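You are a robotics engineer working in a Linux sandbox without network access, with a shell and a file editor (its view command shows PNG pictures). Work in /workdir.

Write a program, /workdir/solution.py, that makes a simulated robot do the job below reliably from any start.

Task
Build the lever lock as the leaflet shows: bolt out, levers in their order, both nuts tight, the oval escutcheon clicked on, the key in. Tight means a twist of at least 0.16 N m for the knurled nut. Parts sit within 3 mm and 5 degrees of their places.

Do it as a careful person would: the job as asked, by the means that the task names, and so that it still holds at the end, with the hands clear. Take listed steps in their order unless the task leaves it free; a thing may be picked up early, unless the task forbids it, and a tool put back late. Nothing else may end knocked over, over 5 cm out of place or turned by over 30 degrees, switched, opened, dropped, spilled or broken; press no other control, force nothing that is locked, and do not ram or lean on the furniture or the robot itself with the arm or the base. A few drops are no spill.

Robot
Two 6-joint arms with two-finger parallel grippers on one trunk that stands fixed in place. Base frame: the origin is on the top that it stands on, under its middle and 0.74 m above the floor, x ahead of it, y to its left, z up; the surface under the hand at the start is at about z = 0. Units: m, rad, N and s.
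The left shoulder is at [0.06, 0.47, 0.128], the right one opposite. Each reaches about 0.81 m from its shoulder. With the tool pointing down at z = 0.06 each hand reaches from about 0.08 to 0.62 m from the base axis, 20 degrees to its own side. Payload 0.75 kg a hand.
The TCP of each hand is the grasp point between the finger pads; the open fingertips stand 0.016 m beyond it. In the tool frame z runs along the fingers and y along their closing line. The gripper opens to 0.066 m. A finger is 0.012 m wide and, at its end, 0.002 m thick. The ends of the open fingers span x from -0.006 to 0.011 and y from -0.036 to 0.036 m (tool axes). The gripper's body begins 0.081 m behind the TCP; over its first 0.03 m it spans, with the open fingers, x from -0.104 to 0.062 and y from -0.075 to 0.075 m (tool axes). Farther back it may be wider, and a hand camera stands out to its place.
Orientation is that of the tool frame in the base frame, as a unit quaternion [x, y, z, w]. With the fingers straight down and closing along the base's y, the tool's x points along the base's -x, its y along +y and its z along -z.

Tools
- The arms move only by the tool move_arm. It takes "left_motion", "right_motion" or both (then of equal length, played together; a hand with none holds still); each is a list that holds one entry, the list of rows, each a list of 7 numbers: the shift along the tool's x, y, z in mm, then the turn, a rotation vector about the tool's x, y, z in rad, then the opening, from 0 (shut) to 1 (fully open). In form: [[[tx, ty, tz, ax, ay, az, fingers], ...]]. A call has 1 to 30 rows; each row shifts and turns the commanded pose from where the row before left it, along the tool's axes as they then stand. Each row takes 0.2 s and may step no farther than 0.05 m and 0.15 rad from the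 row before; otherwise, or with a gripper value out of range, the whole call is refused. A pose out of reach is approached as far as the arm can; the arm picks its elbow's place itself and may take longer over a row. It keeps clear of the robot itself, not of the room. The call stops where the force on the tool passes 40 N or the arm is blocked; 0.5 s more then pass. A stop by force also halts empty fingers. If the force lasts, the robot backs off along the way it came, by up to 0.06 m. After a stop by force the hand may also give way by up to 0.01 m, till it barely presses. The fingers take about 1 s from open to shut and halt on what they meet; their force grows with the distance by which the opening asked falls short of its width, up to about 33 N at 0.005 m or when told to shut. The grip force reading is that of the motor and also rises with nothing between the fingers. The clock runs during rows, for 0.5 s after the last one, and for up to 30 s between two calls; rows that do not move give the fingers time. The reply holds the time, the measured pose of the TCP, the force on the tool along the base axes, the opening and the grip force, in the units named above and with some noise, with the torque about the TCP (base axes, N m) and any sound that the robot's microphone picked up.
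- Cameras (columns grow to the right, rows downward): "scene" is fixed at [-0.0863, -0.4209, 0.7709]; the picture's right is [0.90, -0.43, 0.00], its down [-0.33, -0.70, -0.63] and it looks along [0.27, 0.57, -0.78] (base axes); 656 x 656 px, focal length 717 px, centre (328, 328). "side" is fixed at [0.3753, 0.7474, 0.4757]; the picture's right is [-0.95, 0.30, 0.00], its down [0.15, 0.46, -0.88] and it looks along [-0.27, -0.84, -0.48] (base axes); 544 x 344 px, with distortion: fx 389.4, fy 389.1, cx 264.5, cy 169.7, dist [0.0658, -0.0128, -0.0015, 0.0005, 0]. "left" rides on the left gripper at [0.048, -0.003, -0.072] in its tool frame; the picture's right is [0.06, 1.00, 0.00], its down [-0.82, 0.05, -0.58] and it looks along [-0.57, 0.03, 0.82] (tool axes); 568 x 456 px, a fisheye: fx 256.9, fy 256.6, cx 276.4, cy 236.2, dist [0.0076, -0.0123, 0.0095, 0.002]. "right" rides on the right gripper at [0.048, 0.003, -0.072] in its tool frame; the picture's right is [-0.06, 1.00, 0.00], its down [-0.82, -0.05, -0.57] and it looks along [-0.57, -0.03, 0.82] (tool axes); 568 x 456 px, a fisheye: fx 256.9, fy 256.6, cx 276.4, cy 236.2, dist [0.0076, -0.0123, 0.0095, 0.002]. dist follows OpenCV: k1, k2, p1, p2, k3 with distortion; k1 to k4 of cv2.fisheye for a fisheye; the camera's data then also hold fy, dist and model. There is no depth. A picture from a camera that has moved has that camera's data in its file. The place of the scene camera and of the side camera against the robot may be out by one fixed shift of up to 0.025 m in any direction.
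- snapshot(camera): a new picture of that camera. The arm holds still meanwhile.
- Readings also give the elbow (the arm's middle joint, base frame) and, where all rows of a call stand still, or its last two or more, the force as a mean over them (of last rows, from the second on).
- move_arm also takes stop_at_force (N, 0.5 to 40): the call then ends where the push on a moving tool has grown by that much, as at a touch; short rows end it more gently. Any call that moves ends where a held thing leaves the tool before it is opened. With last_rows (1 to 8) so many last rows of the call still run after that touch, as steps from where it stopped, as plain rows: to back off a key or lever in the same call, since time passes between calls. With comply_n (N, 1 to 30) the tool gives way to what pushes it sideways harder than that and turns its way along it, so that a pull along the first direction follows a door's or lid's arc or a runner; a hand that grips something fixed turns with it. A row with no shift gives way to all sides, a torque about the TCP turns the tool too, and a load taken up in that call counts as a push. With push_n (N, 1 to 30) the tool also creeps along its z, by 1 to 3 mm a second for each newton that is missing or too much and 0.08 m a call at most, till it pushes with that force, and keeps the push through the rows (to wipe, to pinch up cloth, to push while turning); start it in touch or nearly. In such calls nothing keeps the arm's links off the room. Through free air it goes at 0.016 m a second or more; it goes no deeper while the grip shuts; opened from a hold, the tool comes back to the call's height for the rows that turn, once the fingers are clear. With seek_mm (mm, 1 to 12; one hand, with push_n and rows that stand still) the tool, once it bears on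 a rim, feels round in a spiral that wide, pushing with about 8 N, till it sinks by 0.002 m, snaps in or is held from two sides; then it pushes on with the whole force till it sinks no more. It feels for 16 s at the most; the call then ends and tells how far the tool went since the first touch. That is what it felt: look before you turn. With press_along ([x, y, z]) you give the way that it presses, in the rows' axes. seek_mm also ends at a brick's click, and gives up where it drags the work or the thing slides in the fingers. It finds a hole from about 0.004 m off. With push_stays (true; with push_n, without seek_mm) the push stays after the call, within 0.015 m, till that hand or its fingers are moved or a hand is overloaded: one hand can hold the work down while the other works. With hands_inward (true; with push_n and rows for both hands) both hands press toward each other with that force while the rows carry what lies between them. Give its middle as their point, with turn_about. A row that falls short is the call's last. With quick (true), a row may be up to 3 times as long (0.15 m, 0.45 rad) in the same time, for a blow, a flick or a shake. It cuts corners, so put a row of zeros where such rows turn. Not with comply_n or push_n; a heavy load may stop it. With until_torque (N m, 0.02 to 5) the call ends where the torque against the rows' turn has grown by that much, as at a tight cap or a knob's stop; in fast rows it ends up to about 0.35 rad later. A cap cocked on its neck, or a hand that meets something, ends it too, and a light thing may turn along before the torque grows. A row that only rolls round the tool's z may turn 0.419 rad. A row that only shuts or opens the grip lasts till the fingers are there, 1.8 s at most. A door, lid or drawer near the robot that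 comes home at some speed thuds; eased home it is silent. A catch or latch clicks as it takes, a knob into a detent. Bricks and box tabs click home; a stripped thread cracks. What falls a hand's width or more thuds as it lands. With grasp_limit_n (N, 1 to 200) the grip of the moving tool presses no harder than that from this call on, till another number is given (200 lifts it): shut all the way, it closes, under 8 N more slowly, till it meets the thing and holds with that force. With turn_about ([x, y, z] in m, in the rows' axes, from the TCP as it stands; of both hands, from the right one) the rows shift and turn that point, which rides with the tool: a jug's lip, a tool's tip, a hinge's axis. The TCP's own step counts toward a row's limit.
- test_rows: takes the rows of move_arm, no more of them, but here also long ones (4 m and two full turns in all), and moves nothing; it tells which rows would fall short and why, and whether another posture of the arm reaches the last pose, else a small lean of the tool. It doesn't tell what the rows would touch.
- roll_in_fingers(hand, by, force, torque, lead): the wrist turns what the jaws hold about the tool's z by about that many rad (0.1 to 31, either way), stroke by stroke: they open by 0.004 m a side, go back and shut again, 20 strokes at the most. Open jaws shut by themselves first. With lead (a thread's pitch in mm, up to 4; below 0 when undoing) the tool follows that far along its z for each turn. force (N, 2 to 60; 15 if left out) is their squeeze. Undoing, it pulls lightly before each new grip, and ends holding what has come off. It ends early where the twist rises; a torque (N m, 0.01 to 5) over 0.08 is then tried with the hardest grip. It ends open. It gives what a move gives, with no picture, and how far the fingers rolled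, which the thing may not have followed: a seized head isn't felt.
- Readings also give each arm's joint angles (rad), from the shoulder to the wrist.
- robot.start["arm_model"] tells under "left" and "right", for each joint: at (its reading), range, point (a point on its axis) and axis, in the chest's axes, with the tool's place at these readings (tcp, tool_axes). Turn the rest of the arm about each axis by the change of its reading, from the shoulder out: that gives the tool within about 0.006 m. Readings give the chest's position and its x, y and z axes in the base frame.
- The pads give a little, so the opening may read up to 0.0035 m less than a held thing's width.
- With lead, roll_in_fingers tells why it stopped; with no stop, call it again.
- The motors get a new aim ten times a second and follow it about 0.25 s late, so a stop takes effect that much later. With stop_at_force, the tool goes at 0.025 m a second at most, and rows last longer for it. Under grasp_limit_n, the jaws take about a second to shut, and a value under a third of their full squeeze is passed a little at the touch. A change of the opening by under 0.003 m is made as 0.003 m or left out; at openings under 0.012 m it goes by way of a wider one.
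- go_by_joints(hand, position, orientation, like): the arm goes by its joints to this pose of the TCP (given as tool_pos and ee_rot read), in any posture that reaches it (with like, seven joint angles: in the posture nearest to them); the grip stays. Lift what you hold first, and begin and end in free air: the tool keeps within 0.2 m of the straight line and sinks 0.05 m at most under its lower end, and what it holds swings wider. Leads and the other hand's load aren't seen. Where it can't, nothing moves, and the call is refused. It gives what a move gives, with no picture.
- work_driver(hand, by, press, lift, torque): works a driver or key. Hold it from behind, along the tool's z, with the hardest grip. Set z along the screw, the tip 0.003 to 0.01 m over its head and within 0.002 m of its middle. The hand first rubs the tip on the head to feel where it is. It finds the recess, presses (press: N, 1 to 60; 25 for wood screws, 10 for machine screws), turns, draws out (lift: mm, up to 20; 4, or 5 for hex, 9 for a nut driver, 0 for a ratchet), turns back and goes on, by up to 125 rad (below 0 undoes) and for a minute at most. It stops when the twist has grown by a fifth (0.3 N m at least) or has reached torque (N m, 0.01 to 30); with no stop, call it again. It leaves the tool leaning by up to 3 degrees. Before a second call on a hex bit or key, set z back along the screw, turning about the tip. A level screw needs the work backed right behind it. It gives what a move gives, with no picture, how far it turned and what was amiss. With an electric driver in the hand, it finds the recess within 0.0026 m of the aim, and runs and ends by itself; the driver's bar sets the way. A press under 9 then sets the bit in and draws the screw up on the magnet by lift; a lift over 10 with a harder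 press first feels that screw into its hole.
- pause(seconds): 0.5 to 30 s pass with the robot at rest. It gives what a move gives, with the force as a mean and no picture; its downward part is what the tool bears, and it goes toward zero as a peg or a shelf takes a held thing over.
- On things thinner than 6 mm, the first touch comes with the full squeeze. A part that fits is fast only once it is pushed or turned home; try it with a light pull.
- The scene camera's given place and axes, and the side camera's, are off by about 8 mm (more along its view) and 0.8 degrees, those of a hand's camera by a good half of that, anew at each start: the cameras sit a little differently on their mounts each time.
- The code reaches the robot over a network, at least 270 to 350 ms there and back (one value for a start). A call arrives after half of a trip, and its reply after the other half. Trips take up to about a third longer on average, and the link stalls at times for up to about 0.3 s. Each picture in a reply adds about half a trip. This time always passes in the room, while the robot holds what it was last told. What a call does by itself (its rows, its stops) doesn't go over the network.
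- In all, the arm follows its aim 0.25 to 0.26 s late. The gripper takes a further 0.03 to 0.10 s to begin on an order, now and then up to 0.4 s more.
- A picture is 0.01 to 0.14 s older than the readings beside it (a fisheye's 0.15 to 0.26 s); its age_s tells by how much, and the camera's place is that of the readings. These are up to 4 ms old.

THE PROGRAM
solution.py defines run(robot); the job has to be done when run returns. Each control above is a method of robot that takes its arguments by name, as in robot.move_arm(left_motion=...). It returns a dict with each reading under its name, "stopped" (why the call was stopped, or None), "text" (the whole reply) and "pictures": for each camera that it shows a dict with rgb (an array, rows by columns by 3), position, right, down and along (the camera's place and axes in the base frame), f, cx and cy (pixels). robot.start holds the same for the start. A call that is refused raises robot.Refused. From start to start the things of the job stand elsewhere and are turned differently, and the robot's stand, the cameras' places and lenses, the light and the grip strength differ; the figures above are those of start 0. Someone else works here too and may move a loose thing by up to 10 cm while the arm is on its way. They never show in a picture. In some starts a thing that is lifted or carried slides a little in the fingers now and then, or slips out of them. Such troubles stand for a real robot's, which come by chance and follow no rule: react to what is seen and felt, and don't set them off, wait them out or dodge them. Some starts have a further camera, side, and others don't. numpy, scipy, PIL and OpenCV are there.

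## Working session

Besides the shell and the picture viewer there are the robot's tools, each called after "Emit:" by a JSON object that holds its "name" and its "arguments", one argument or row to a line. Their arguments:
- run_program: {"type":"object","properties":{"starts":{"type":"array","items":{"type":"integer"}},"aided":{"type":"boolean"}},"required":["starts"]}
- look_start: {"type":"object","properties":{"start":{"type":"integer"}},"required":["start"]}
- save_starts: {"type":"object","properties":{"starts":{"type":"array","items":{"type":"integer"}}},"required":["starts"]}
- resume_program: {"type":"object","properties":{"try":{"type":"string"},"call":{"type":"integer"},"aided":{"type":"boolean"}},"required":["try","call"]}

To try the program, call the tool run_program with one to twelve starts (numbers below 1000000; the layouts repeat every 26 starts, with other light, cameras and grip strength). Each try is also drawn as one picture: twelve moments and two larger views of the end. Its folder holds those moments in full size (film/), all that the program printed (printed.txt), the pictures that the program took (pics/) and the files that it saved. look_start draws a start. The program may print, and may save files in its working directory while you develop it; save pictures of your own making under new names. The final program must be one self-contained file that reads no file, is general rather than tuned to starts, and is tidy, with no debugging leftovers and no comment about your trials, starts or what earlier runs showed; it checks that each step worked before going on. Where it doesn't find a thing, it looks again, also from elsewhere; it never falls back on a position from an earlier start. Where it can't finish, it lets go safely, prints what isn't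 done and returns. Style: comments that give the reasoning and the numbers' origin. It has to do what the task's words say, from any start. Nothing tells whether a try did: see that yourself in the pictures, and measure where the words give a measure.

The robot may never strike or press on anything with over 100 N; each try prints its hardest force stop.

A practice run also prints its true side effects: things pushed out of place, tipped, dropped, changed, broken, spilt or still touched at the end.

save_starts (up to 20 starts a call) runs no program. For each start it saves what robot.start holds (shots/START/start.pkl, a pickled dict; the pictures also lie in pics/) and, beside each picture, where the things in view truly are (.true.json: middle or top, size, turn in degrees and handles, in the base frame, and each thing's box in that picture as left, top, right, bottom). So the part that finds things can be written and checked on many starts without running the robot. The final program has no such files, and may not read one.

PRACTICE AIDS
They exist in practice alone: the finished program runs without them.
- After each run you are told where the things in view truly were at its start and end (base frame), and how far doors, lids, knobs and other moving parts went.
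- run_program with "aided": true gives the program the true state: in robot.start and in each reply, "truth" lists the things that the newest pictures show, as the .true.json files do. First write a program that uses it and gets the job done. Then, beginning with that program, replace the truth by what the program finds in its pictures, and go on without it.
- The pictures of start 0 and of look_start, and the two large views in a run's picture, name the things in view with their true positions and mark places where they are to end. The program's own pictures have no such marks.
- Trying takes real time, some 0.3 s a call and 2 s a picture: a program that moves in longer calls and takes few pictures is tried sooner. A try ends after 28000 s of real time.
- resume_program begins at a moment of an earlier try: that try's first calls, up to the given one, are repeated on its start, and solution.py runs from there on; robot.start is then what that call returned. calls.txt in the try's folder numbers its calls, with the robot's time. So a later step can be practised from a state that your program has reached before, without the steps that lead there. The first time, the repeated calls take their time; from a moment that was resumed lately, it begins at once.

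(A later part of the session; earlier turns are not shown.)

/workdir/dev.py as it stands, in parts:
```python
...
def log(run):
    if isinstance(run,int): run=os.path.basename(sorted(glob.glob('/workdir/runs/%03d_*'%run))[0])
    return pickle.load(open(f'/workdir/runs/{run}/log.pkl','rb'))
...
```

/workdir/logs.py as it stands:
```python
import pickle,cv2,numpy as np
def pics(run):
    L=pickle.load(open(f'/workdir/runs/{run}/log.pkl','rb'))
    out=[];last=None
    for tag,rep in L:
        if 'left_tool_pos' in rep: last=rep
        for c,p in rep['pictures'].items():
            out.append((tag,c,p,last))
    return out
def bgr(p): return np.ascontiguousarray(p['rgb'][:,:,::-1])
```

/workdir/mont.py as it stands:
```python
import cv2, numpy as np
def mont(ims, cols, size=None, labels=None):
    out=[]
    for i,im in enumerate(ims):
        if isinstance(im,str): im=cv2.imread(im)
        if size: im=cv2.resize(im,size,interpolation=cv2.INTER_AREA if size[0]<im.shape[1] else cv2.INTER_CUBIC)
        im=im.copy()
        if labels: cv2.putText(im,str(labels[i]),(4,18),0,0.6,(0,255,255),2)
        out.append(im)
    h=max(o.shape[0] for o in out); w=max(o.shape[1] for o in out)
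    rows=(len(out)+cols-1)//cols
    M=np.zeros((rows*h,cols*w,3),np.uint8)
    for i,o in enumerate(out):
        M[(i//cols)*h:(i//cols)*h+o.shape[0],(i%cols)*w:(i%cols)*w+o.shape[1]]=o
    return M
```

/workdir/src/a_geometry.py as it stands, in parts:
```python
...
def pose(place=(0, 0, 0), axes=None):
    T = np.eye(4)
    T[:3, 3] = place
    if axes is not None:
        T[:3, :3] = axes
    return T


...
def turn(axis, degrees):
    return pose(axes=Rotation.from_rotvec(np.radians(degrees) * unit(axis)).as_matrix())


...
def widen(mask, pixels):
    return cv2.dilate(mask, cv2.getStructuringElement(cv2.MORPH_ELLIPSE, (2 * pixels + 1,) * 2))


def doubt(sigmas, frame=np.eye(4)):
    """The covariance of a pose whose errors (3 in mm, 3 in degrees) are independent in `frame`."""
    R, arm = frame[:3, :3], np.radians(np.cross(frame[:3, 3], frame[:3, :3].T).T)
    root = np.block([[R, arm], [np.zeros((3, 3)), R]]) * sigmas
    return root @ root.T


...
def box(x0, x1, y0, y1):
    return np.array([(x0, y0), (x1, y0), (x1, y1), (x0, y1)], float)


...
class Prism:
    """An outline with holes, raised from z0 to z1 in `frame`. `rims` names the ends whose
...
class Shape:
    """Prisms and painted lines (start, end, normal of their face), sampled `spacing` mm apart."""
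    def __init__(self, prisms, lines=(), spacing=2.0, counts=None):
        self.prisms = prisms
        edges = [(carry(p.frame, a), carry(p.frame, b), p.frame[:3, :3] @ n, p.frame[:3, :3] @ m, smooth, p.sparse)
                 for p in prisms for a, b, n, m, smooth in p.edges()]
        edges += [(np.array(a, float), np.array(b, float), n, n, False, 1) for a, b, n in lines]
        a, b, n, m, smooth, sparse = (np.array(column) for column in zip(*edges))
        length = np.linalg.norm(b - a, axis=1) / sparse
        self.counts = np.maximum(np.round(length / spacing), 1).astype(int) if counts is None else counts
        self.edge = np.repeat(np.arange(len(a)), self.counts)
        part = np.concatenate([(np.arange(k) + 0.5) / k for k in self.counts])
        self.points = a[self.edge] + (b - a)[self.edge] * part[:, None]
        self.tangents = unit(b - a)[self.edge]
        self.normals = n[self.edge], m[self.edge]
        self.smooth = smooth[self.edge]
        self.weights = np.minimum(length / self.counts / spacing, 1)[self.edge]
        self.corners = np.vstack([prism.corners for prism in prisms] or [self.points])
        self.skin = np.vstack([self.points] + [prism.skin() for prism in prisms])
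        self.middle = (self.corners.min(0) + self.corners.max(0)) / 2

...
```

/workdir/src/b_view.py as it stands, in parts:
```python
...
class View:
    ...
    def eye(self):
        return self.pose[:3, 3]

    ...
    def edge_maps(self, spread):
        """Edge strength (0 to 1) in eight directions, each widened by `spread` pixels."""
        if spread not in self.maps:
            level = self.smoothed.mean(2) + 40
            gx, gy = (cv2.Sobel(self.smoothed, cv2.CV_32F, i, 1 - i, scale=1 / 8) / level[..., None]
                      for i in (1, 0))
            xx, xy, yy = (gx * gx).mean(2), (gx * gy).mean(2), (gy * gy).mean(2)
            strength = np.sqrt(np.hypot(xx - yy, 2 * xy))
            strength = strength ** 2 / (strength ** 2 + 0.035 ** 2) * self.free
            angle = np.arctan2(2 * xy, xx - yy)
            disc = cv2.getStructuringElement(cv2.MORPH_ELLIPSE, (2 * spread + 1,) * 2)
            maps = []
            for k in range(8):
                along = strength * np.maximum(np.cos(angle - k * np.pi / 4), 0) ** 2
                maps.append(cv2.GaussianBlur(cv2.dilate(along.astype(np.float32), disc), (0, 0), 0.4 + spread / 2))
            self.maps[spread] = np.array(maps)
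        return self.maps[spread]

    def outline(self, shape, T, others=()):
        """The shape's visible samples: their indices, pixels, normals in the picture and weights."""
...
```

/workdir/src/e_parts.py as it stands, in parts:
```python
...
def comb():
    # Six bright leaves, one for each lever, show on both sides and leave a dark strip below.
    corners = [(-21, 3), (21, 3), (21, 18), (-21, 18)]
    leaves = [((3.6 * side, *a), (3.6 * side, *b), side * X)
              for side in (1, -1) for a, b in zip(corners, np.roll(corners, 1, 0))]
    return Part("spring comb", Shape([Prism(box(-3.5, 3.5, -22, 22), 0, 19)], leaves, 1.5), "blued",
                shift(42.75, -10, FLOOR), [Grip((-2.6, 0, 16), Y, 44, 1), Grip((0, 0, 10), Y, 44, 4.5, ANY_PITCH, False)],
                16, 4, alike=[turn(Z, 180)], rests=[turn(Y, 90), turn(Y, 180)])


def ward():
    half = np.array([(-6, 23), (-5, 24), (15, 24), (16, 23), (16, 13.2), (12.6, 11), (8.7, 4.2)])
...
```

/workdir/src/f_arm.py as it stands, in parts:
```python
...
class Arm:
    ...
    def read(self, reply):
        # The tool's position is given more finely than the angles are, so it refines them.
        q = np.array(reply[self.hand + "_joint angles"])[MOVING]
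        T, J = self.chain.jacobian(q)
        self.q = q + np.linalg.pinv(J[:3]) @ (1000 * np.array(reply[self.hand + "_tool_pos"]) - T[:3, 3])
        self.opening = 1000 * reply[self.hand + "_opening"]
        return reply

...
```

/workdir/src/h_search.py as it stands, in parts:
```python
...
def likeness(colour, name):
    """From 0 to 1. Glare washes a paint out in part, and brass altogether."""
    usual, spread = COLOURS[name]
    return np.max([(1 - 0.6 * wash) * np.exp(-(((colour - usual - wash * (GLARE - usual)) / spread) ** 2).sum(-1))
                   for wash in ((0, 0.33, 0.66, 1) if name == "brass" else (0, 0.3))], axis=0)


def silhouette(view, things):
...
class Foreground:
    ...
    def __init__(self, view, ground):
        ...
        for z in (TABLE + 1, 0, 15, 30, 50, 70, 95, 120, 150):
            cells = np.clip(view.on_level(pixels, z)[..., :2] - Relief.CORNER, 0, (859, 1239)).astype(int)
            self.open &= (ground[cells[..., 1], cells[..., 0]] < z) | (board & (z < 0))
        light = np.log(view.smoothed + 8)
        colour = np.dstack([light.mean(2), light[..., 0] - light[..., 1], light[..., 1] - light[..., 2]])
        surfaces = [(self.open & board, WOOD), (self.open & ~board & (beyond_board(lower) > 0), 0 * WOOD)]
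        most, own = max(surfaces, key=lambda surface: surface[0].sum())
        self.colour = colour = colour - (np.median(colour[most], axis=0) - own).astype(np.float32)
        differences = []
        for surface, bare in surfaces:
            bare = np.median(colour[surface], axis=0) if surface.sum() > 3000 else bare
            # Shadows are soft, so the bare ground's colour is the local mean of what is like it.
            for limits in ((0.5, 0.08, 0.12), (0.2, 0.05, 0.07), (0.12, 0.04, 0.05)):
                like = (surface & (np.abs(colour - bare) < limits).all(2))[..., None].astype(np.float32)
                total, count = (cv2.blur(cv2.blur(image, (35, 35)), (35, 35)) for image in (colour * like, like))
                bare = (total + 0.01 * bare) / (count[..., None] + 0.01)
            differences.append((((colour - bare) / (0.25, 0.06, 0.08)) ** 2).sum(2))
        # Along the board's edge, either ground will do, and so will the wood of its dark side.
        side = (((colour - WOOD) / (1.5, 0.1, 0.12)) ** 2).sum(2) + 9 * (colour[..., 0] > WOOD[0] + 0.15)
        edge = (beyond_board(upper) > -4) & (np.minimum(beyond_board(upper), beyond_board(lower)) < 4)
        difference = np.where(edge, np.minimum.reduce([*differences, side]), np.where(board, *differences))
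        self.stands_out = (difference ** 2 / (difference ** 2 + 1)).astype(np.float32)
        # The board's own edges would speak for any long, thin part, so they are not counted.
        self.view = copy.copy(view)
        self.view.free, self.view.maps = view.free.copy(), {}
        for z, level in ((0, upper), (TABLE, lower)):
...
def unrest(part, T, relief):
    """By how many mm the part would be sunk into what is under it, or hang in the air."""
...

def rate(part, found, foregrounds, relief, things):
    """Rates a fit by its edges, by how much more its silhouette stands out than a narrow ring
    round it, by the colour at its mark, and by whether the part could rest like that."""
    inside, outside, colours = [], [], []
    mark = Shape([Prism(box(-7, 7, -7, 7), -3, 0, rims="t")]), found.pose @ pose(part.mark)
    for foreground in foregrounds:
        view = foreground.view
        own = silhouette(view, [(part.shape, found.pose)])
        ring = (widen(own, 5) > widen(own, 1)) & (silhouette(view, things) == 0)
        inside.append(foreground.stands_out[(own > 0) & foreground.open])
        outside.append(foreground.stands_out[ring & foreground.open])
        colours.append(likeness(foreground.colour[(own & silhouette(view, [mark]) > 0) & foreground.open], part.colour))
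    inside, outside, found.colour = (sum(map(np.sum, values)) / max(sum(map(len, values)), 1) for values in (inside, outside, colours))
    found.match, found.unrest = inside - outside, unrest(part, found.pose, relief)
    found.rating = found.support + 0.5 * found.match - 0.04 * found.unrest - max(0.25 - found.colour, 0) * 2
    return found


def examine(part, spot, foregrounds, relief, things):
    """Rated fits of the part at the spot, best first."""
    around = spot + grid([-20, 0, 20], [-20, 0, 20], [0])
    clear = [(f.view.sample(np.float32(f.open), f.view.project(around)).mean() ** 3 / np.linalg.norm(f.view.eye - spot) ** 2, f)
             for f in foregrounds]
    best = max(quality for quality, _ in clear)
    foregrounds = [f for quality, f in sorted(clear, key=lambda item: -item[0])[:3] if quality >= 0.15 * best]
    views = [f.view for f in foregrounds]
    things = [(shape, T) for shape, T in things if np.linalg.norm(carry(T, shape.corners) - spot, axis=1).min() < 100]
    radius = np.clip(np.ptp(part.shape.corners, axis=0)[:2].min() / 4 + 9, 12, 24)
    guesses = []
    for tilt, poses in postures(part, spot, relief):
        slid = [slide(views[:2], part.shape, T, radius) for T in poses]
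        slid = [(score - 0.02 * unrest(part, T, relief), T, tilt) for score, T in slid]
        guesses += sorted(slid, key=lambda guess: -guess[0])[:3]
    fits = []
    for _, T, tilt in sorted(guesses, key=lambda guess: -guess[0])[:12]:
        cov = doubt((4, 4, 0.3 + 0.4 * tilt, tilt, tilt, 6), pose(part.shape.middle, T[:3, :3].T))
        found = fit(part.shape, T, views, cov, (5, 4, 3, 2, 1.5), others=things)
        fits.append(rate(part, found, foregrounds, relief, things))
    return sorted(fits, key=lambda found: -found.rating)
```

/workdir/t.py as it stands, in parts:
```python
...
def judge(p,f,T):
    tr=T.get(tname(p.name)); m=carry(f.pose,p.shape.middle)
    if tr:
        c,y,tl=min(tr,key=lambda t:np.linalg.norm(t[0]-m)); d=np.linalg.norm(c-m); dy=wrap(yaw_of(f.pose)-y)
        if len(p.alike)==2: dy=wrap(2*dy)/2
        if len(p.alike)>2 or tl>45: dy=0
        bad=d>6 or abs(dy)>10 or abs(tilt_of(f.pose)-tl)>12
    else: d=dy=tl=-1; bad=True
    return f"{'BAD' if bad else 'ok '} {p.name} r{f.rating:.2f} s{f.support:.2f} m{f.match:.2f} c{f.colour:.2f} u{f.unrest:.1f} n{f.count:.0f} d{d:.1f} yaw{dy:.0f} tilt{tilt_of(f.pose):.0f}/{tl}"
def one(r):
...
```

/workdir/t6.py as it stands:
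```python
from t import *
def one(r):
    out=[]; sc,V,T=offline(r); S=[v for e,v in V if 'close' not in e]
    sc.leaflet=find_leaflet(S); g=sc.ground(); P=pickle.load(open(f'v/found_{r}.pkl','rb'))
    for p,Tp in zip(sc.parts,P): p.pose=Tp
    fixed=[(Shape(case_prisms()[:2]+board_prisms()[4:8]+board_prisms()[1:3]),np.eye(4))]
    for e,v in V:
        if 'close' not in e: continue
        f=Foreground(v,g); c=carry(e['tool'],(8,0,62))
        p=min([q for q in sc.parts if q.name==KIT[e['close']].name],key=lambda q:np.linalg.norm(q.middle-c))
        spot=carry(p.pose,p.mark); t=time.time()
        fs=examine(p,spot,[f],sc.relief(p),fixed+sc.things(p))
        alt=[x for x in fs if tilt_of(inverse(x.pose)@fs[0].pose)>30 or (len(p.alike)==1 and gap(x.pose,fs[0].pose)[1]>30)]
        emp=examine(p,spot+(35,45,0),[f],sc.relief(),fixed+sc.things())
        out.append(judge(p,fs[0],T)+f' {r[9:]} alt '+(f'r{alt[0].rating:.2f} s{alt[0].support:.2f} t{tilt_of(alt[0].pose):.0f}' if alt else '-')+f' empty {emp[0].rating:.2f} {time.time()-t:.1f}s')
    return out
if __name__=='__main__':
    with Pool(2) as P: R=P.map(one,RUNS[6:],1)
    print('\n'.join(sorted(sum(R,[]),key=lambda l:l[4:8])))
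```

```bash
cd /workdir && python3 - <<'EOF'
p='src/h_search.py'; s=open(p).read()
s=s.replace('''        differences = []
''','''        differences, wide = [], (int(10000 / view.eye[2]),) * 2
''').replace("cv2.blur(cv2.blur(image, (35, 35)), (35, 35))","cv2.blur(cv2.blur(image, wide), wide)")
a=s.index('def rate'); b=s.index('def examine')
s=s[:a]+'''def rate(part, found, foregrounds, relief, things):
    """Rates a fit by its edges, by how much more its silhouette stands out than a narrow ring
    round it, by the colour at its mark, by stray edges on its plain faces, and by whether the
    part could rest like that."""
    inside, outside, colours, strays = [], [], [], [np.zeros(40)]
    mark = Shape([Prism(box(-7, 7, -7, 7), -3, 0, rims="t")]), found.pose @ pose(part.mark)
    for foreground in foregrounds:
        view = foreground.view
        own = silhouette(view, [(part.shape, found.pose)])
        ring = (widen(own, 5) > widen(own, 1)) & (silhouette(view, things) == 0)
        inside.append(foreground.stands_out[(own > 0) & foreground.open])
        outside.append(foreground.stands_out[ring & foreground.open])
        colours.append(likeness(foreground.colour[(own & silhouette(view, [mark]) > 0) & foreground.open], part.colour))
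        index, pixels, _, _ = view.outline(part.shape, found.pose)
        pixels, drawn = np.round(pixels).astype(np.int32), 1 - own
        drawn[pixels[:, 1], pixels[:, 0]] = 1
        if part.shape.painted[index].any():     # what painted lines enclose may be patterned
            cv2.fillConvexPoly(drawn, cv2.convexHull(pixels[part.shape.painted[index]]), 1)
        strays.append(view.edge_maps(0).max(0)[(widen(drawn, 3) == 0) & (view.free > 0)])
    inside, outside, found.colour, found.stray = (sum(map(np.sum, values)) / max(sum(map(len, values)), 1)
                                                  for values in (inside, outside, colours, strays))
    found.match, found.unrest = inside - outside, unrest(part, found.pose, relief)
    found.rating = found.support + 0.5 * (found.match - found.stray) - 0.04 * found.unrest - 2 * max(0.25 - found.colour, 0)
    return found


'''+s[b:]
open(p,'w').write(s)
p='src/b_view.py'; s=open(p).read()
s=s.replace('''            disc = cv2.getStructuringElement(cv2.MORPH_ELLIPSE, (2 * spread + 1,) * 2)
''','').replace("cv2.dilate(along.astype(np.float32), disc)","widen(along.astype(np.float32), spread)")
open(p,'w').write(s)
p='src/a_geometry.py'; s=open(p).read()
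s=s.replace('''        self.smooth = smooth[self.edge]
''','''        self.smooth, self.painted = smooth[self.edge], self.edge >= len(a) - len(lines)
''')
open(p,'w').write(s)
p='src/e_parts.py'; s=open(p).read()
s=s.replace("rests=[turn(Y, 90), turn(Y, 180)])\n\n\ndef ward","rests=[turn(Y, 90)])\n\n\ndef ward")
open(p,'w').write(s)
EOF
sed -i 's/ c{f.colour:.2f}/ c{f.colour:.2f} x{f.stray:.2f}/' t.py; sed -i "s/s{alt\[0\].support:.2f} t/s{alt[0].support:.2f} x{alt[0].stray:.2f} t/" t6.py;  OMP_NUM_THREADS=1 timeout 575 python3 t6.py
```

```text
BAD bolt r0.83 s0.72 m0.45 c0.98 x0.05 u2.1 n123 d75.3 yaw180 tilt11/13 6 alt r0.83 s0.76 x0.07 t13 empty 0.11 1.8s
ok  bolt r0.64 s0.60 m0.22 c0.49 x0.08 u0.6 n283 d4.8 yaw1 tilt4/0 13 alt r0.47 s0.33 x0.13 t34 empty 0.07 2.7s
ok  bolt r0.89 s0.74 m0.47 c0.83 x0.07 u1.5 n306 d2.1 yaw-0 tilt13/13 15 alt r0.25 s0.22 x0.12 t90 empty -0.07 3.3s
ok  bolt r0.99 s0.80 m0.49 c0.92 x0.09 u0.4 n294 d1.9 yaw-0 tilt1/0 18 alt r0.61 s0.59 x0.17 t131 empty -0.26 2.6s
ok  bolt r0.80 s0.79 m0.13 c0.87 x0.04 u0.7 n281 d2.5 yaw-0 tilt14/14 19 alt r0.39 s0.30 x0.12 t90 empty -0.05 4.6s
ok  bolt r1.10 s0.82 m0.71 c0.65 x0.12 u0.4 n294 d2.0 yaw-0 tilt0/0 20 alt r0.46 s0.38 x0.11 t89 empty 0.22 4.1s
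ok  bolt r0.98 s0.81 m0.42 c0.64 x0.09 u0.0 n296 d1.6 yaw1 tilt1/0 21 alt r0.36 s0.33 x0.18 t118 empty -0.19 2.6s
ok  bolt r1.03 s0.79 m0.63 c0.71 x0.13 u0.3 n297 d1.7 yaw-0 tilt0/0 28 alt r0.46 s0.38 x0.13 t89 empty -0.03 4.3s
ok  bolt r0.81 s0.73 m0.24 c0.95 x0.08 u0.0 n275 d2.3 yaw0 tilt1/0 29 alt r0.40 s0.31 x0.06 t89 empty -0.17 3.9s
ok  bolt r0.88 s0.77 m0.29 c0.73 x0.07 u0.0 n282 d1.5 yaw-1 tilt31/31 30 alt r0.51 s0.59 x0.14 t118 empty 0.22 4.3s
ok  nut r0.60 s0.74 m0.15 c0.76 x0.43 u0.0 n52 d4.5 yaw0 tilt90/90 6 alt r0.53 s0.66 x0.42 t90 empty 0.13 1.1s
ok  nut r0.55 s0.47 m0.25 c0.72 x0.08 u0.0 n90 d4.3 yaw0 tilt0/0 6 alt r0.39 s0.40 x0.21 t90 empty 0.25 1.5s
ok  nut r0.70 s0.63 m0.25 c0.59 x0.12 u0.0 n82 d1.2 yaw0 tilt0/0 13 alt r0.42 s0.37 x0.11 t180 empty -0.20 1.6s
ok  nut r0.74 s0.67 m0.25 c0.73 x0.11 u0.0 n93 d1.0 yaw0 tilt0/0 13 alt r0.49 s0.46 x0.13 t180 empty 0.18 1.0s
ok  nut r0.76 s0.68 m0.29 c0.64 x0.15 u0.0 n83 d0.5 yaw0 tilt0/0 15 alt r0.38 s0.36 x0.16 t180 empty -0.26 0.9s
ok  nut r0.59 s0.77 m0.09 c0.61 x0.44 u0.0 n60 d1.2 yaw0 tilt94/90 15 alt r0.47 s0.66 x0.44 t88 empty 0.17 1.6s
ok  nut r0.81 s0.72 m0.21 c0.68 x0.03 u0.0 n90 d0.5 yaw0 tilt0/0 18 alt r0.54 s0.47 x0.04 t180 empty 0.67 0.8s
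ok  nut r0.78 s0.75 m0.10 c0.71 x0.04 u0.0 n90 d0.5 yaw0 tilt0/0 18 alt r0.43 s0.40 x0.04 t180 empty 0.21 1.6s
ok  nut r0.81 s0.81 m0.03 c0.66 x0.03 u0.0 n91 d0.5 yaw0 tilt0/0 19 alt r0.43 s0.43 x0.03 t180 empty 0.04 1.2s
ok  nut r0.84 s0.77 m0.22 c0.74 x0.10 u0.0 n87 d0.4 yaw0 tilt0/0 19 alt r0.58 s0.54 x0.10 t180 empty 0.14 2.0s
ok  nut r0.79 s0.71 m0.20 c0.70 x0.05 u0.0 n92 d1.9 yaw0 tilt0/0 20 alt r0.48 s0.44 x0.06 t180 empty 0.10 1.1s
ok  nut r0.81 s0.69 m0.33 c0.78 x0.09 u0.0 n93 d2.0 yaw0 tilt0/0 20 alt r0.51 s0.44 x0.12 t180 empty 0.22 1.8s
ok  nut r0.72 s0.66 m0.34 c0.41 x0.22 u0.0 n83 d2.7 yaw0 tilt90/90 21 alt r0.59 s0.60 x0.19 t90 empty -0.13 0.8s
ok  nut r0.63 s0.63 m0.26 c0.48 x0.25 u0.0 n118 d2.5 yaw0 tilt180/180 21 alt r0.41 s0.49 x0.33 t0 empty 0.30 1.9s
ok  nut r0.72 s0.65 m0.29 c0.68 x0.15 u0.0 n93 d0.4 yaw0 tilt0/0 28 alt r0.47 s0.44 x0.15 t180 empty -0.15 1.6s
ok  nut r0.75 s0.85 m0.23 c0.72 x0.42 u0.0 n73 d0.9 yaw0 tilt90/90 28 alt r0.32 s0.62 x0.43 t90 empty 0.29 1.7s
ok  nut r0.80 s0.69 m0.34 c0.69 x0.13 u0.0 n81 d0.2 yaw0 tilt0/0 29 alt r0.42 s0.32 x0.09 t90 empty 0.09 1.6s
ok  nut r0.79 s0.71 m0.27 c0.49 x0.12 u0.0 n118 d1.0 yaw0 tilt180/180 29 alt r0.55 s0.52 x0.28 t0 empty 0.20 1.1s
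ok  nut r0.81 s0.77 m0.30 c0.39 x0.23 u0.0 n119 d0.9 yaw0 tilt180/180 30 alt r0.69 s0.69 x0.33 t0 empty 0.21 1.0s
ok  nut r0.97 s0.79 m0.55 c0.60 x0.17 u0.0 n119 d0.8 yaw0 tilt180/180 30 alt r0.81 s0.68 x0.34 t0 empty -0.20 0.9s
ok  spring comb r0.95 s0.74 m0.53 c0.65 x0.11 u0.0 n146 d0.5 yaw0 tilt0/0 6 alt r0.60 s0.38 x0.00 t90 empty 0.14 1.2s
ok  spring comb r0.99 s0.77 m0.49 c0.52 x0.06 u0.0 n159 d0.4 yaw-1 tilt1/0 13 alt r0.46 s0.34 x0.00 t90 empty 0.28 1.3s
ok  spring comb r0.79 s0.64 m0.36 c0.61 x0.07 u0.0 n164 d0.6 yaw0 tilt0/0 15 alt r0.46 s0.34 x0.02 t90 empty 0.23 1.7s
ok  spring comb r0.73 s0.67 m0.12 c0.61 x0.00 u0.0 n188 d3.8 yaw0 tilt90/90 18 alt r0.67 s0.61 x0.00 t89 empty 0.13 0.8s
ok  spring comb r0.86 s0.72 m0.38 c0.63 x0.12 u0.0 n170 d0.5 yaw-0 tilt0/0 19 alt r0.59 s0.40 x0.00 t90 empty 0.37 2.4s
ok  spring comb r0.68 s0.65 m0.07 c0.71 x0.00 u0.0 n188 d1.4 yaw0 tilt90/90 20 alt r0.53 s0.48 x0.00 t90 empty 0.09 2.0s
ok  spring comb r0.75 s0.73 m0.13 c0.80 x0.09 u0.0 n167 d0.6 yaw1 tilt0/0 21 alt r0.44 s0.33 x0.00 t90 empty 0.06 0.7s
ok  spring comb r0.68 s0.59 m0.18 c0.68 x0.00 u0.0 n193 d1.4 yaw0 tilt90/90 28 alt r0.57 s0.43 x0.00 t88 empty 0.15 1.1s
ok  spring comb r0.79 s0.73 m0.22 c0.58 x0.09 u0.0 n152 d3.0 yaw0 tilt21/24 29 alt r0.44 s0.39 x0.00 t89 empty 0.21 1.1s
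ok  spring comb r0.75 s0.67 m0.26 c0.82 x0.10 u0.1 n164 d1.2 yaw1 tilt1/0 30 alt r0.50 s0.40 x0.00 t90 empty 0.44 1.4s
ok  ward block r0.93 s0.82 m0.26 c0.66 x0.04 u0.0 n163 d1.0 yaw0 tilt0/0 6 alt r0.46 s0.45 x0.19 t91 empty 0.37 1.9s
ok  ward block r0.92 s0.88 m0.28 c0.50 x0.02 u2.1 n148 d2.0 yaw2 tilt21/20 13 alt r0.59 s0.54 x0.15 t90 empty 0.28 2.7s
ok  ward block r0.79 s0.75 m0.26 c0.75 x0.18 u0.0 n142 d1.1 yaw-0 tilt1/2 15 alt r0.55 s0.54 x0.29 t90 empty 0.15 3.4s
ok  ward block r0.80 s0.74 m0.21 c0.83 x0.09 u0.0 n179 d4.8 yaw1 tilt2/0 18 alt r0.59 s0.64 x0.22 t87 empty 0.27 2.1s
ok  ward block r0.88 s0.89 m0.02 c0.90 x0.05 u0.0 n157 d3.2 yaw0 tilt0/0 19 alt r0.36 s0.43 x0.16 t90 empty 0.20 2.8s
ok  ward block r0.99 s0.89 m0.23 c0.64 x0.03 u0.0 n134 d1.7 yaw-0 tilt24/22 20 alt r0.58 s0.52 x0.18 t90 empty 0.16 3.4s
ok  ward block r0.91 s0.90 m0.06 c0.74 x0.04 u0.0 n133 d1.0 yaw0 tilt25/23 21 alt r0.56 s0.57 x0.19 t90 empty 0.38 4.3s
ok  ward block r0.90 s0.83 m0.20 c0.66 x0.05 u0.0 n161 d1.1 yaw-0 tilt0/0 28 alt r0.42 s0.40 x0.18 t90 empty 0.15 1.6s
ok  ward block r0.97 s0.87 m0.37 c0.69 x0.16 u0.0 n172 d3.3 yaw0 tilt2/0 29 alt r0.52 s0.57 x0.36 t1 empty 0.25 2.4s
ok  ward block r0.88 s0.86 m0.10 c0.86 x0.07 u0.0 n125 d2.3 yaw-0 tilt18/18 30 alt r0.57 s0.61 x0.22 t88 empty 0.30 4.4s
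```

```bash
cd /workdir && python3 - <<'EOF'
p='src/h_search.py'; s=open(p).read()
s=s.replace("(int(10000 / view.eye[2]),) * 2","(int(560 / view.eye[2] ** 0.5),) * 2")
s=s.replace('''            differences.append((((colour - bare) / (0.25, 0.06, 0.08)) ** 2).sum(2))
''','''            off = (colour - bare) / (0.25, 0.05, 0.06)
            off[..., 0] = np.maximum(off[..., 0], -0.55 * off[..., 0])      # darker may be a shadow
            differences.append((off ** 2).sum(2))
''')
s=s.replace("cov = doubt((4, 4, 0.3 + 0.4 * tilt, tilt, tilt, 6)","cov = doubt((4, 4, 1 + 0.3 * tilt, tilt, tilt, 6)")
open(p,'w').write(s)
EOF
sed -i "s/+f' empty/+f' up{fs[0].pose[:2,2]} empty/" t6.py; OMP_NUM_THREADS=1 timeout 575 python3 t6.py | grep -v ward
```

```text
BAD bolt r0.92 s0.71 m0.62 c0.98 x0.05 u2.0 n123 d75.3 yaw180 tilt11/13 6 alt r0.89 s0.76 x0.07 t13 up[ 0.19 -0.01] empty 0.11 2.8s
ok  bolt r0.70 s0.64 m0.21 c0.49 x0.08 u0.0 n284 d4.9 yaw1 tilt3/0 13 alt r0.52 s0.33 x0.13 t34 up[-0.   -0.05] empty 0.08 3.8s
ok  bolt r0.94 s0.74 m0.59 c0.83 x0.07 u1.6 n306 d2.2 yaw-1 tilt13/13 15 alt r0.27 s0.22 x0.12 t90 up[0.22 0.01] empty -0.05 3.1s
ok  bolt r1.08 s0.81 m0.72 c0.92 x0.09 u1.1 n294 d2.4 yaw-0 tilt0/0 18 alt r0.71 s0.60 x0.17 t131 up[ 0.   -0.01] empty -0.25 2.7s
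ok  bolt r0.82 s0.79 m0.18 c0.87 x0.04 u0.7 n281 d2.5 yaw-0 tilt14/14 19 alt r0.43 s0.30 x0.12 t90 up[0.24 0.  ] empty -0.06 3.9s
ok  bolt r1.13 s0.83 m0.83 c0.65 x0.12 u1.2 n294 d2.3 yaw-0 tilt0/0 20 alt r0.48 s0.39 x0.11 t90 up[ 0. -0.] empty 0.22 4.8s
ok  bolt r1.04 s0.82 m0.59 c0.64 x0.09 u0.8 n296 d2.1 yaw1 tilt0/0 21 alt r0.39 s0.32 x0.18 t118 up[-0. -0.] empty -0.29 2.8s
ok  bolt r1.10 s0.79 m0.79 c0.71 x0.13 u0.6 n297 d1.9 yaw-0 tilt0/0 28 alt r0.46 s0.38 x0.13 t89 up[-0.  0.] empty 0.02 3.9s
ok  bolt r0.94 s0.80 m0.59 c0.95 x0.07 u2.9 n275 d4.5 yaw0 tilt0/0 29 alt r0.47 s0.32 x0.06 t89 up[ 0. -0.] empty -0.17 4.1s
ok  bolt r0.89 s0.77 m0.32 c0.73 x0.07 u0.0 n282 d1.5 yaw-1 tilt31/31 30 alt r0.52 s0.59 x0.14 t118 up[0.52 0.  ] empty 0.19 4.6s
ok  nut r0.67 s0.74 m0.30 c0.76 x0.43 u0.0 n52 d4.5 yaw0 tilt90/90 6 alt r0.61 s0.67 x0.42 t90 up[-0.03 -1.  ] empty 0.11 1.3s
ok  nut r0.66 s0.51 m0.37 c0.72 x0.08 u0.0 n91 d4.1 yaw0 tilt0/0 6 alt r0.46 s0.40 x0.22 t90 up[-0.  0.] empty 0.24 1.5s
ok  nut r0.83 s0.65 m0.49 c0.60 x0.12 u0.1 n87 d1.6 yaw0 tilt0/0 13 alt r0.49 s0.37 x0.11 t180 up[-0.  0.] empty -0.30 1.3s
ok  nut r0.92 s0.67 m0.61 c0.73 x0.11 u0.0 n89 d1.2 yaw0 tilt0/0 13 alt r0.64 s0.48 x0.13 t180 up[-0.  0.] empty 0.23 1.7s
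ok  nut r0.87 s0.69 m0.50 c0.64 x0.15 u0.0 n83 d0.8 yaw0 tilt0/0 15 alt r0.54 s0.44 x0.15 t180 up[0. 0.] empty -0.30 1.0s
ok  nut r0.67 s0.74 m0.26 c0.64 x0.42 u0.0 n52 d2.1 yaw0 tilt93/90 15 alt r0.56 s0.66 x0.44 t88 up[-0.26 -0.97] empty 0.17 1.4s
ok  nut r0.94 s0.73 m0.45 c0.68 x0.04 u0.0 n90 d0.7 yaw0 tilt0/0 18 alt r0.64 s0.50 x0.04 t180 up[ 0. -0.] empty 0.69 1.1s
ok  nut r0.95 s0.75 m0.43 c0.71 x0.04 u0.0 n90 d0.7 yaw0 tilt0/0 18 alt r0.66 s0.53 x0.04 t180 up[-0.  0.] empty 0.20 1.7s
ok  nut r0.96 s0.81 m0.33 c0.66 x0.03 u0.0 n91 d1.0 yaw0 tilt0/0 19 alt r0.62 s0.53 x0.03 t180 up[-0.  0.] empty 0.07 1.1s
ok  nut r0.97 s0.77 m0.48 c0.74 x0.10 u0.0 n88 d0.6 yaw0 tilt0/0 19 alt r0.71 s0.56 x0.10 t180 up[0. 0.] empty 0.15 2.2s
ok  nut r0.94 s0.72 m0.48 c0.70 x0.05 u0.0 n92 d2.2 yaw0 tilt0/0 20 alt r0.64 s0.50 x0.06 t180 up[-0.  0.] empty 0.10 0.8s
ok  nut r0.93 s0.68 m0.58 c0.77 x0.09 u0.0 n93 d2.2 yaw0 tilt0/0 20 alt r0.63 s0.45 x0.12 t180 up[-0.  0.] empty 0.32 1.7s
ok  nut r0.83 s0.67 m0.55 c0.41 x0.22 u0.0 n83 d3.0 yaw0 tilt90/90 21 alt r0.71 s0.61 x0.19 t90 up[ 0.99 -0.15] empty -0.13 0.9s
ok  nut r0.75 s0.65 m0.46 c0.48 x0.26 u0.3 n117 d2.8 yaw0 tilt180/180 21 alt r0.54 s0.48 x0.32 t0 up[-0.   -0.01] empty 0.25 1.5s
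ok  nut r0.86 s0.66 m0.56 c0.68 x0.15 u0.0 n92 d0.5 yaw0 tilt0/0 28 alt r0.60 s0.46 x0.16 t180 up[0. 0.] empty -0.18 1.7s
ok  nut r0.81 s0.85 m0.34 c0.72 x0.42 u0.0 n73 d0.8 yaw0 tilt90/90 28 alt r0.33 s0.57 x0.43 t90 up[-0.36 -0.93] empty 0.29 1.8s
ok  nut r0.93 s0.70 m0.58 c0.69 x0.13 u0.0 n81 d0.6 yaw0 tilt0/0 29 alt r0.51 s0.36 x0.15 t180 up[-0.  0.] empty 0.08 2.4s
ok  nut r0.96 s0.71 m0.62 c0.49 x0.12 u0.0 n118 d1.1 yaw0 tilt180/180 29 alt r0.80 s0.59 x0.28 t0 up[ 0. -0.] empty 0.21 1.7s
ok  nut r0.92 s0.77 m0.51 c0.39 x0.22 u0.0 n119 d1.1 yaw0 tilt180/180 30 alt r0.82 s0.71 x0.33 t0 up[ 0. -0.] empty 0.30 1.5s
ok  nut r1.06 s0.79 m0.73 c0.60 x0.17 u0.0 n119 d0.8 yaw0 tilt180/180 30 alt r0.93 s0.73 x0.34 t0 up[ 0. -0.] empty -0.20 1.0s
ok  spring comb r1.07 s0.75 m0.75 c0.65 x0.11 u0.0 n146 d0.2 yaw0 tilt0/0 6 alt r0.65 s0.38 x0.00 t90 up[-0.01  0.  ] empty 0.10 1.9s
ok  spring comb r1.10 s0.79 m0.69 c0.53 x0.06 u0.0 n158 d0.4 yaw-1 tilt1/0 13 alt r0.50 s0.33 x0.00 t90 up[-0.01  0.01] empty 0.22 1.4s
ok  spring comb r0.94 s0.66 m0.63 c0.60 x0.07 u0.0 n162 d0.6 yaw0 tilt0/0 15 alt r0.53 s0.34 x0.03 t90 up[-0.    0.01] empty 0.16 2.2s
ok  spring comb r0.85 s0.67 m0.36 c0.61 x0.00 u0.0 n188 d3.8 yaw0 tilt90/90 18 alt r0.77 s0.66 x0.00 t90 up[0.98 0.21] empty 0.15 1.6s
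ok  spring comb r0.98 s0.74 m0.60 c0.62 x0.12 u0.0 n170 d0.4 yaw-0 tilt0/0 19 alt r0.69 s0.39 x0.00 t90 up[-0.01 -0.  ] empty 0.35 2.3s
ok  spring comb r0.83 s0.64 m0.38 c0.71 x0.00 u0.0 n188 d1.7 yaw0 tilt90/90 20 alt r0.66 s0.48 x0.00 t90 up[0.93 0.36] empty 0.05 1.7s
ok  spring comb r0.91 s0.75 m0.44 c0.79 x0.09 u0.2 n167 d0.8 yaw1 tilt0/0 21 alt r0.55 s0.34 x0.00 t90 up[-0.  0.] empty 0.05 0.8s
ok  spring comb r0.77 s0.60 m0.34 c0.67 x0.00 u0.0 n193 d1.5 yaw0 tilt90/90 28 alt r0.64 s0.53 x0.00 t90 up[ 0.43 -0.91] empty 0.15 1.3s
ok  spring comb r0.84 s0.73 m0.32 c0.58 x0.09 u0.0 n151 d3.0 yaw0 tilt21/24 29 alt r0.45 s0.39 x0.00 t89 up[0.36 0.02] empty 0.19 1.6s
ok  spring comb r0.96 s0.67 m0.70 c0.82 x0.10 u0.1 n164 d1.2 yaw1 tilt2/0 30 alt r0.58 s0.40 x0.00 t90 up[-0.02 -0.02] empty 0.40 1.4s
```

```bash
cd /workdir && python3 - <<'EOF'
from dev import *
for r in ('015_start12','015_start9'):
  L=log(r)
  for e in L:
    if e['kind']=='roll_in_fingers' or 'push_n' in e['args']:
        rep=e['rep']; print(e['kind'],{k:v for k,v in e['args'].items() if 'motion' not in k},rep['time_s'],{k:v for k,v in rep.items() if not k.startswith(('left_','right_','chest','text','pictures','truth','time'))},rep['left_torque'], [l for l in rep['text'].split('\n') if not l.startswith(('left_','right_','chest','time'))])
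EOF
```

```text
roll_in_fingers {'hand': 'left', 'by': 3.14, 'force': 15, 'lead': 1.0, 'torque': 0.25} 315.6 {'stopped': None, 'fingers rolled': 3.142, 'strokes': 2} [-0.06, 0.01, -0.01] ['fingers rolled: 3.142', 'strokes: 2']
roll_in_fingers {'hand': 'left', 'by': 6.28, 'force': 15, 'lead': 1.0, 'torque': 0.25} 344.1 {'stopped': None, 'fingers rolled': 6.283, 'strokes': 3} [-0.04, -0.03, 0.04] ['fingers rolled: 6.283', 'strokes: 3']
roll_in_fingers {'hand': 'left', 'by': 6.28, 'force': 15, 'lead': 1.0, 'torque': 0.25} 372.1 {'stopped': None, 'fingers rolled': 6.283, 'strokes': 3} [-0.07, -0.02, 0.0] ['fingers rolled: 6.283', 'strokes: 3']
roll_in_fingers {'hand': 'left', 'by': 12, 'force': 15, 'lead': 1.0, 'torque': 0.25} 430.6 {'stopped': None, 'fingers rolled': 12.008, 'strokes': 7} [-0.03, -0.05, 0.04] ['fingers rolled: 12.008', 'strokes: 7']
roll_in_fingers {'hand': 'left', 'by': 12, 'force': 15, 'lead': 1.0, 'torque': 0.25} 506.1 {'stopped': 'the twist at the wrist rose to the torque asked for', 'fingers rolled': 11.38, 'strokes': 8} [-0.02, -0.03, -0.02] ['fingers rolled: 11.38', 'strokes: 8', 'stopped: the twist at the wrist rose to the torque asked for']
move_arm {'push_n': 6} 633.9 {'stopped': None, "left joints allow a turn about the tool's z of": [4.014, -1.92]} [0.04, 0.03, 0.02] ["left joints allow a turn about the tool's z of: [4.014, -1.92]"]
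move_arm {'push_n': 12} 636.4 {'stopped': None, "left joints allow a turn about the tool's z of": [4.014, -1.92]} [0.19, 0.14, 0.04] ["left joints allow a turn about the tool's z of: [4.014, -1.92]"]
move_arm {'push_n': 18} 638.8 {'stopped': None, "left joints allow a turn about the tool's z of": [4.014, -1.92], 'heard': 'snap'} [0.39, 0.21, 0.03] ["left joints allow a turn about the tool's z of: [4.014, -1.92]", 'heard: snap']
move_arm {'push_n': 24} 641.3 {'stopped': None, "left joints allow a turn about the tool's z of": [4.014, -1.92]} [0.57, 0.32, 0.01] ["left joints allow a turn about the tool's z of: [4.014, -1.92]"]
roll_in_fingers {'hand': 'left', 'by': 3.14, 'force': 15, 'lead': 1.0, 'torque': 0.25} 282.8 {'stopped': None, 'fingers rolled': 3.142, 'strokes': 2} [-0.04, 0.01, 0.08] ['fingers rolled: 3.142', 'strokes: 2']
roll_in_fingers {'hand': 'left', 'by': 6.28, 'force': 15, 'lead': 1.0, 'torque': 0.25} 311.1 {'stopped': None, 'fingers rolled': 6.283, 'strokes': 3} [-0.06, 0.0, 0.05] ['fingers rolled: 6.283', 'strokes: 3']
roll_in_fingers {'hand': 'left', 'by': 6.28, 'force': 15, 'lead': 1.0, 'torque': 0.25} 339.8 {'stopped': None, 'fingers rolled': 6.283, 'strokes': 3} [0.0, 0.01, 0.07] ['fingers rolled: 6.283', 'strokes: 3']
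roll_in_fingers {'hand': 'left', 'by': 12, 'force': 15, 'lead': 1.0, 'torque': 0.25} 390.2 {'stopped': None, 'fingers rolled': 12.008, 'strokes': 5} [-0.03, -0.04, 0.04] ['fingers rolled: 12.008', 'strokes: 5']
roll_in_fingers {'hand': 'left', 'by': 12, 'force': 15, 'lead': 1.0, 'torque': 0.25} 475.8 {'stopped': 'the twist at the wrist rose to the torque asked for', 'fingers rolled': 11.711, 'strokes': 8} [-0.01, 0.07, -0.03] ['fingers rolled: 11.711', 'strokes: 8', 'stopped: the twist at the wrist rose to the torque asked for']
move_arm {'push_n': 6} 568.9 {'stopped': None, "left joints allow a turn about the tool's z of": [4.189, -1.92]} [0.07, 0.02, -0.05] ["left joints allow a turn about the tool's z of: [4.189, -1.92]"]
move_arm {'push_n': 12} 571.4 {'stopped': None, "left joints allow a turn about the tool's z of": [4.189, -1.92]} [0.24, 0.15, -0.01] ["left joints allow a turn about the tool's z of: [4.189, -1.92]"]
move_arm {'push_n': 18} 573.9 {'stopped': None, "left joints allow a turn about the tool's z of": [4.189, -1.92], 'heard': 'snap'} [0.44, 0.22, 0.0] ["left joints allow a turn about the tool's z of: [4.189, -1.92]", 'heard: snap']
move_arm {'push_n': 24} 576.4 {'stopped': None, "left joints allow a turn about the tool's z of": [4.189, -1.92]} [0.51, 0.28, -0.01] ["left joints allow a turn about the tool's z of: [4.189, -1.92]"]
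```

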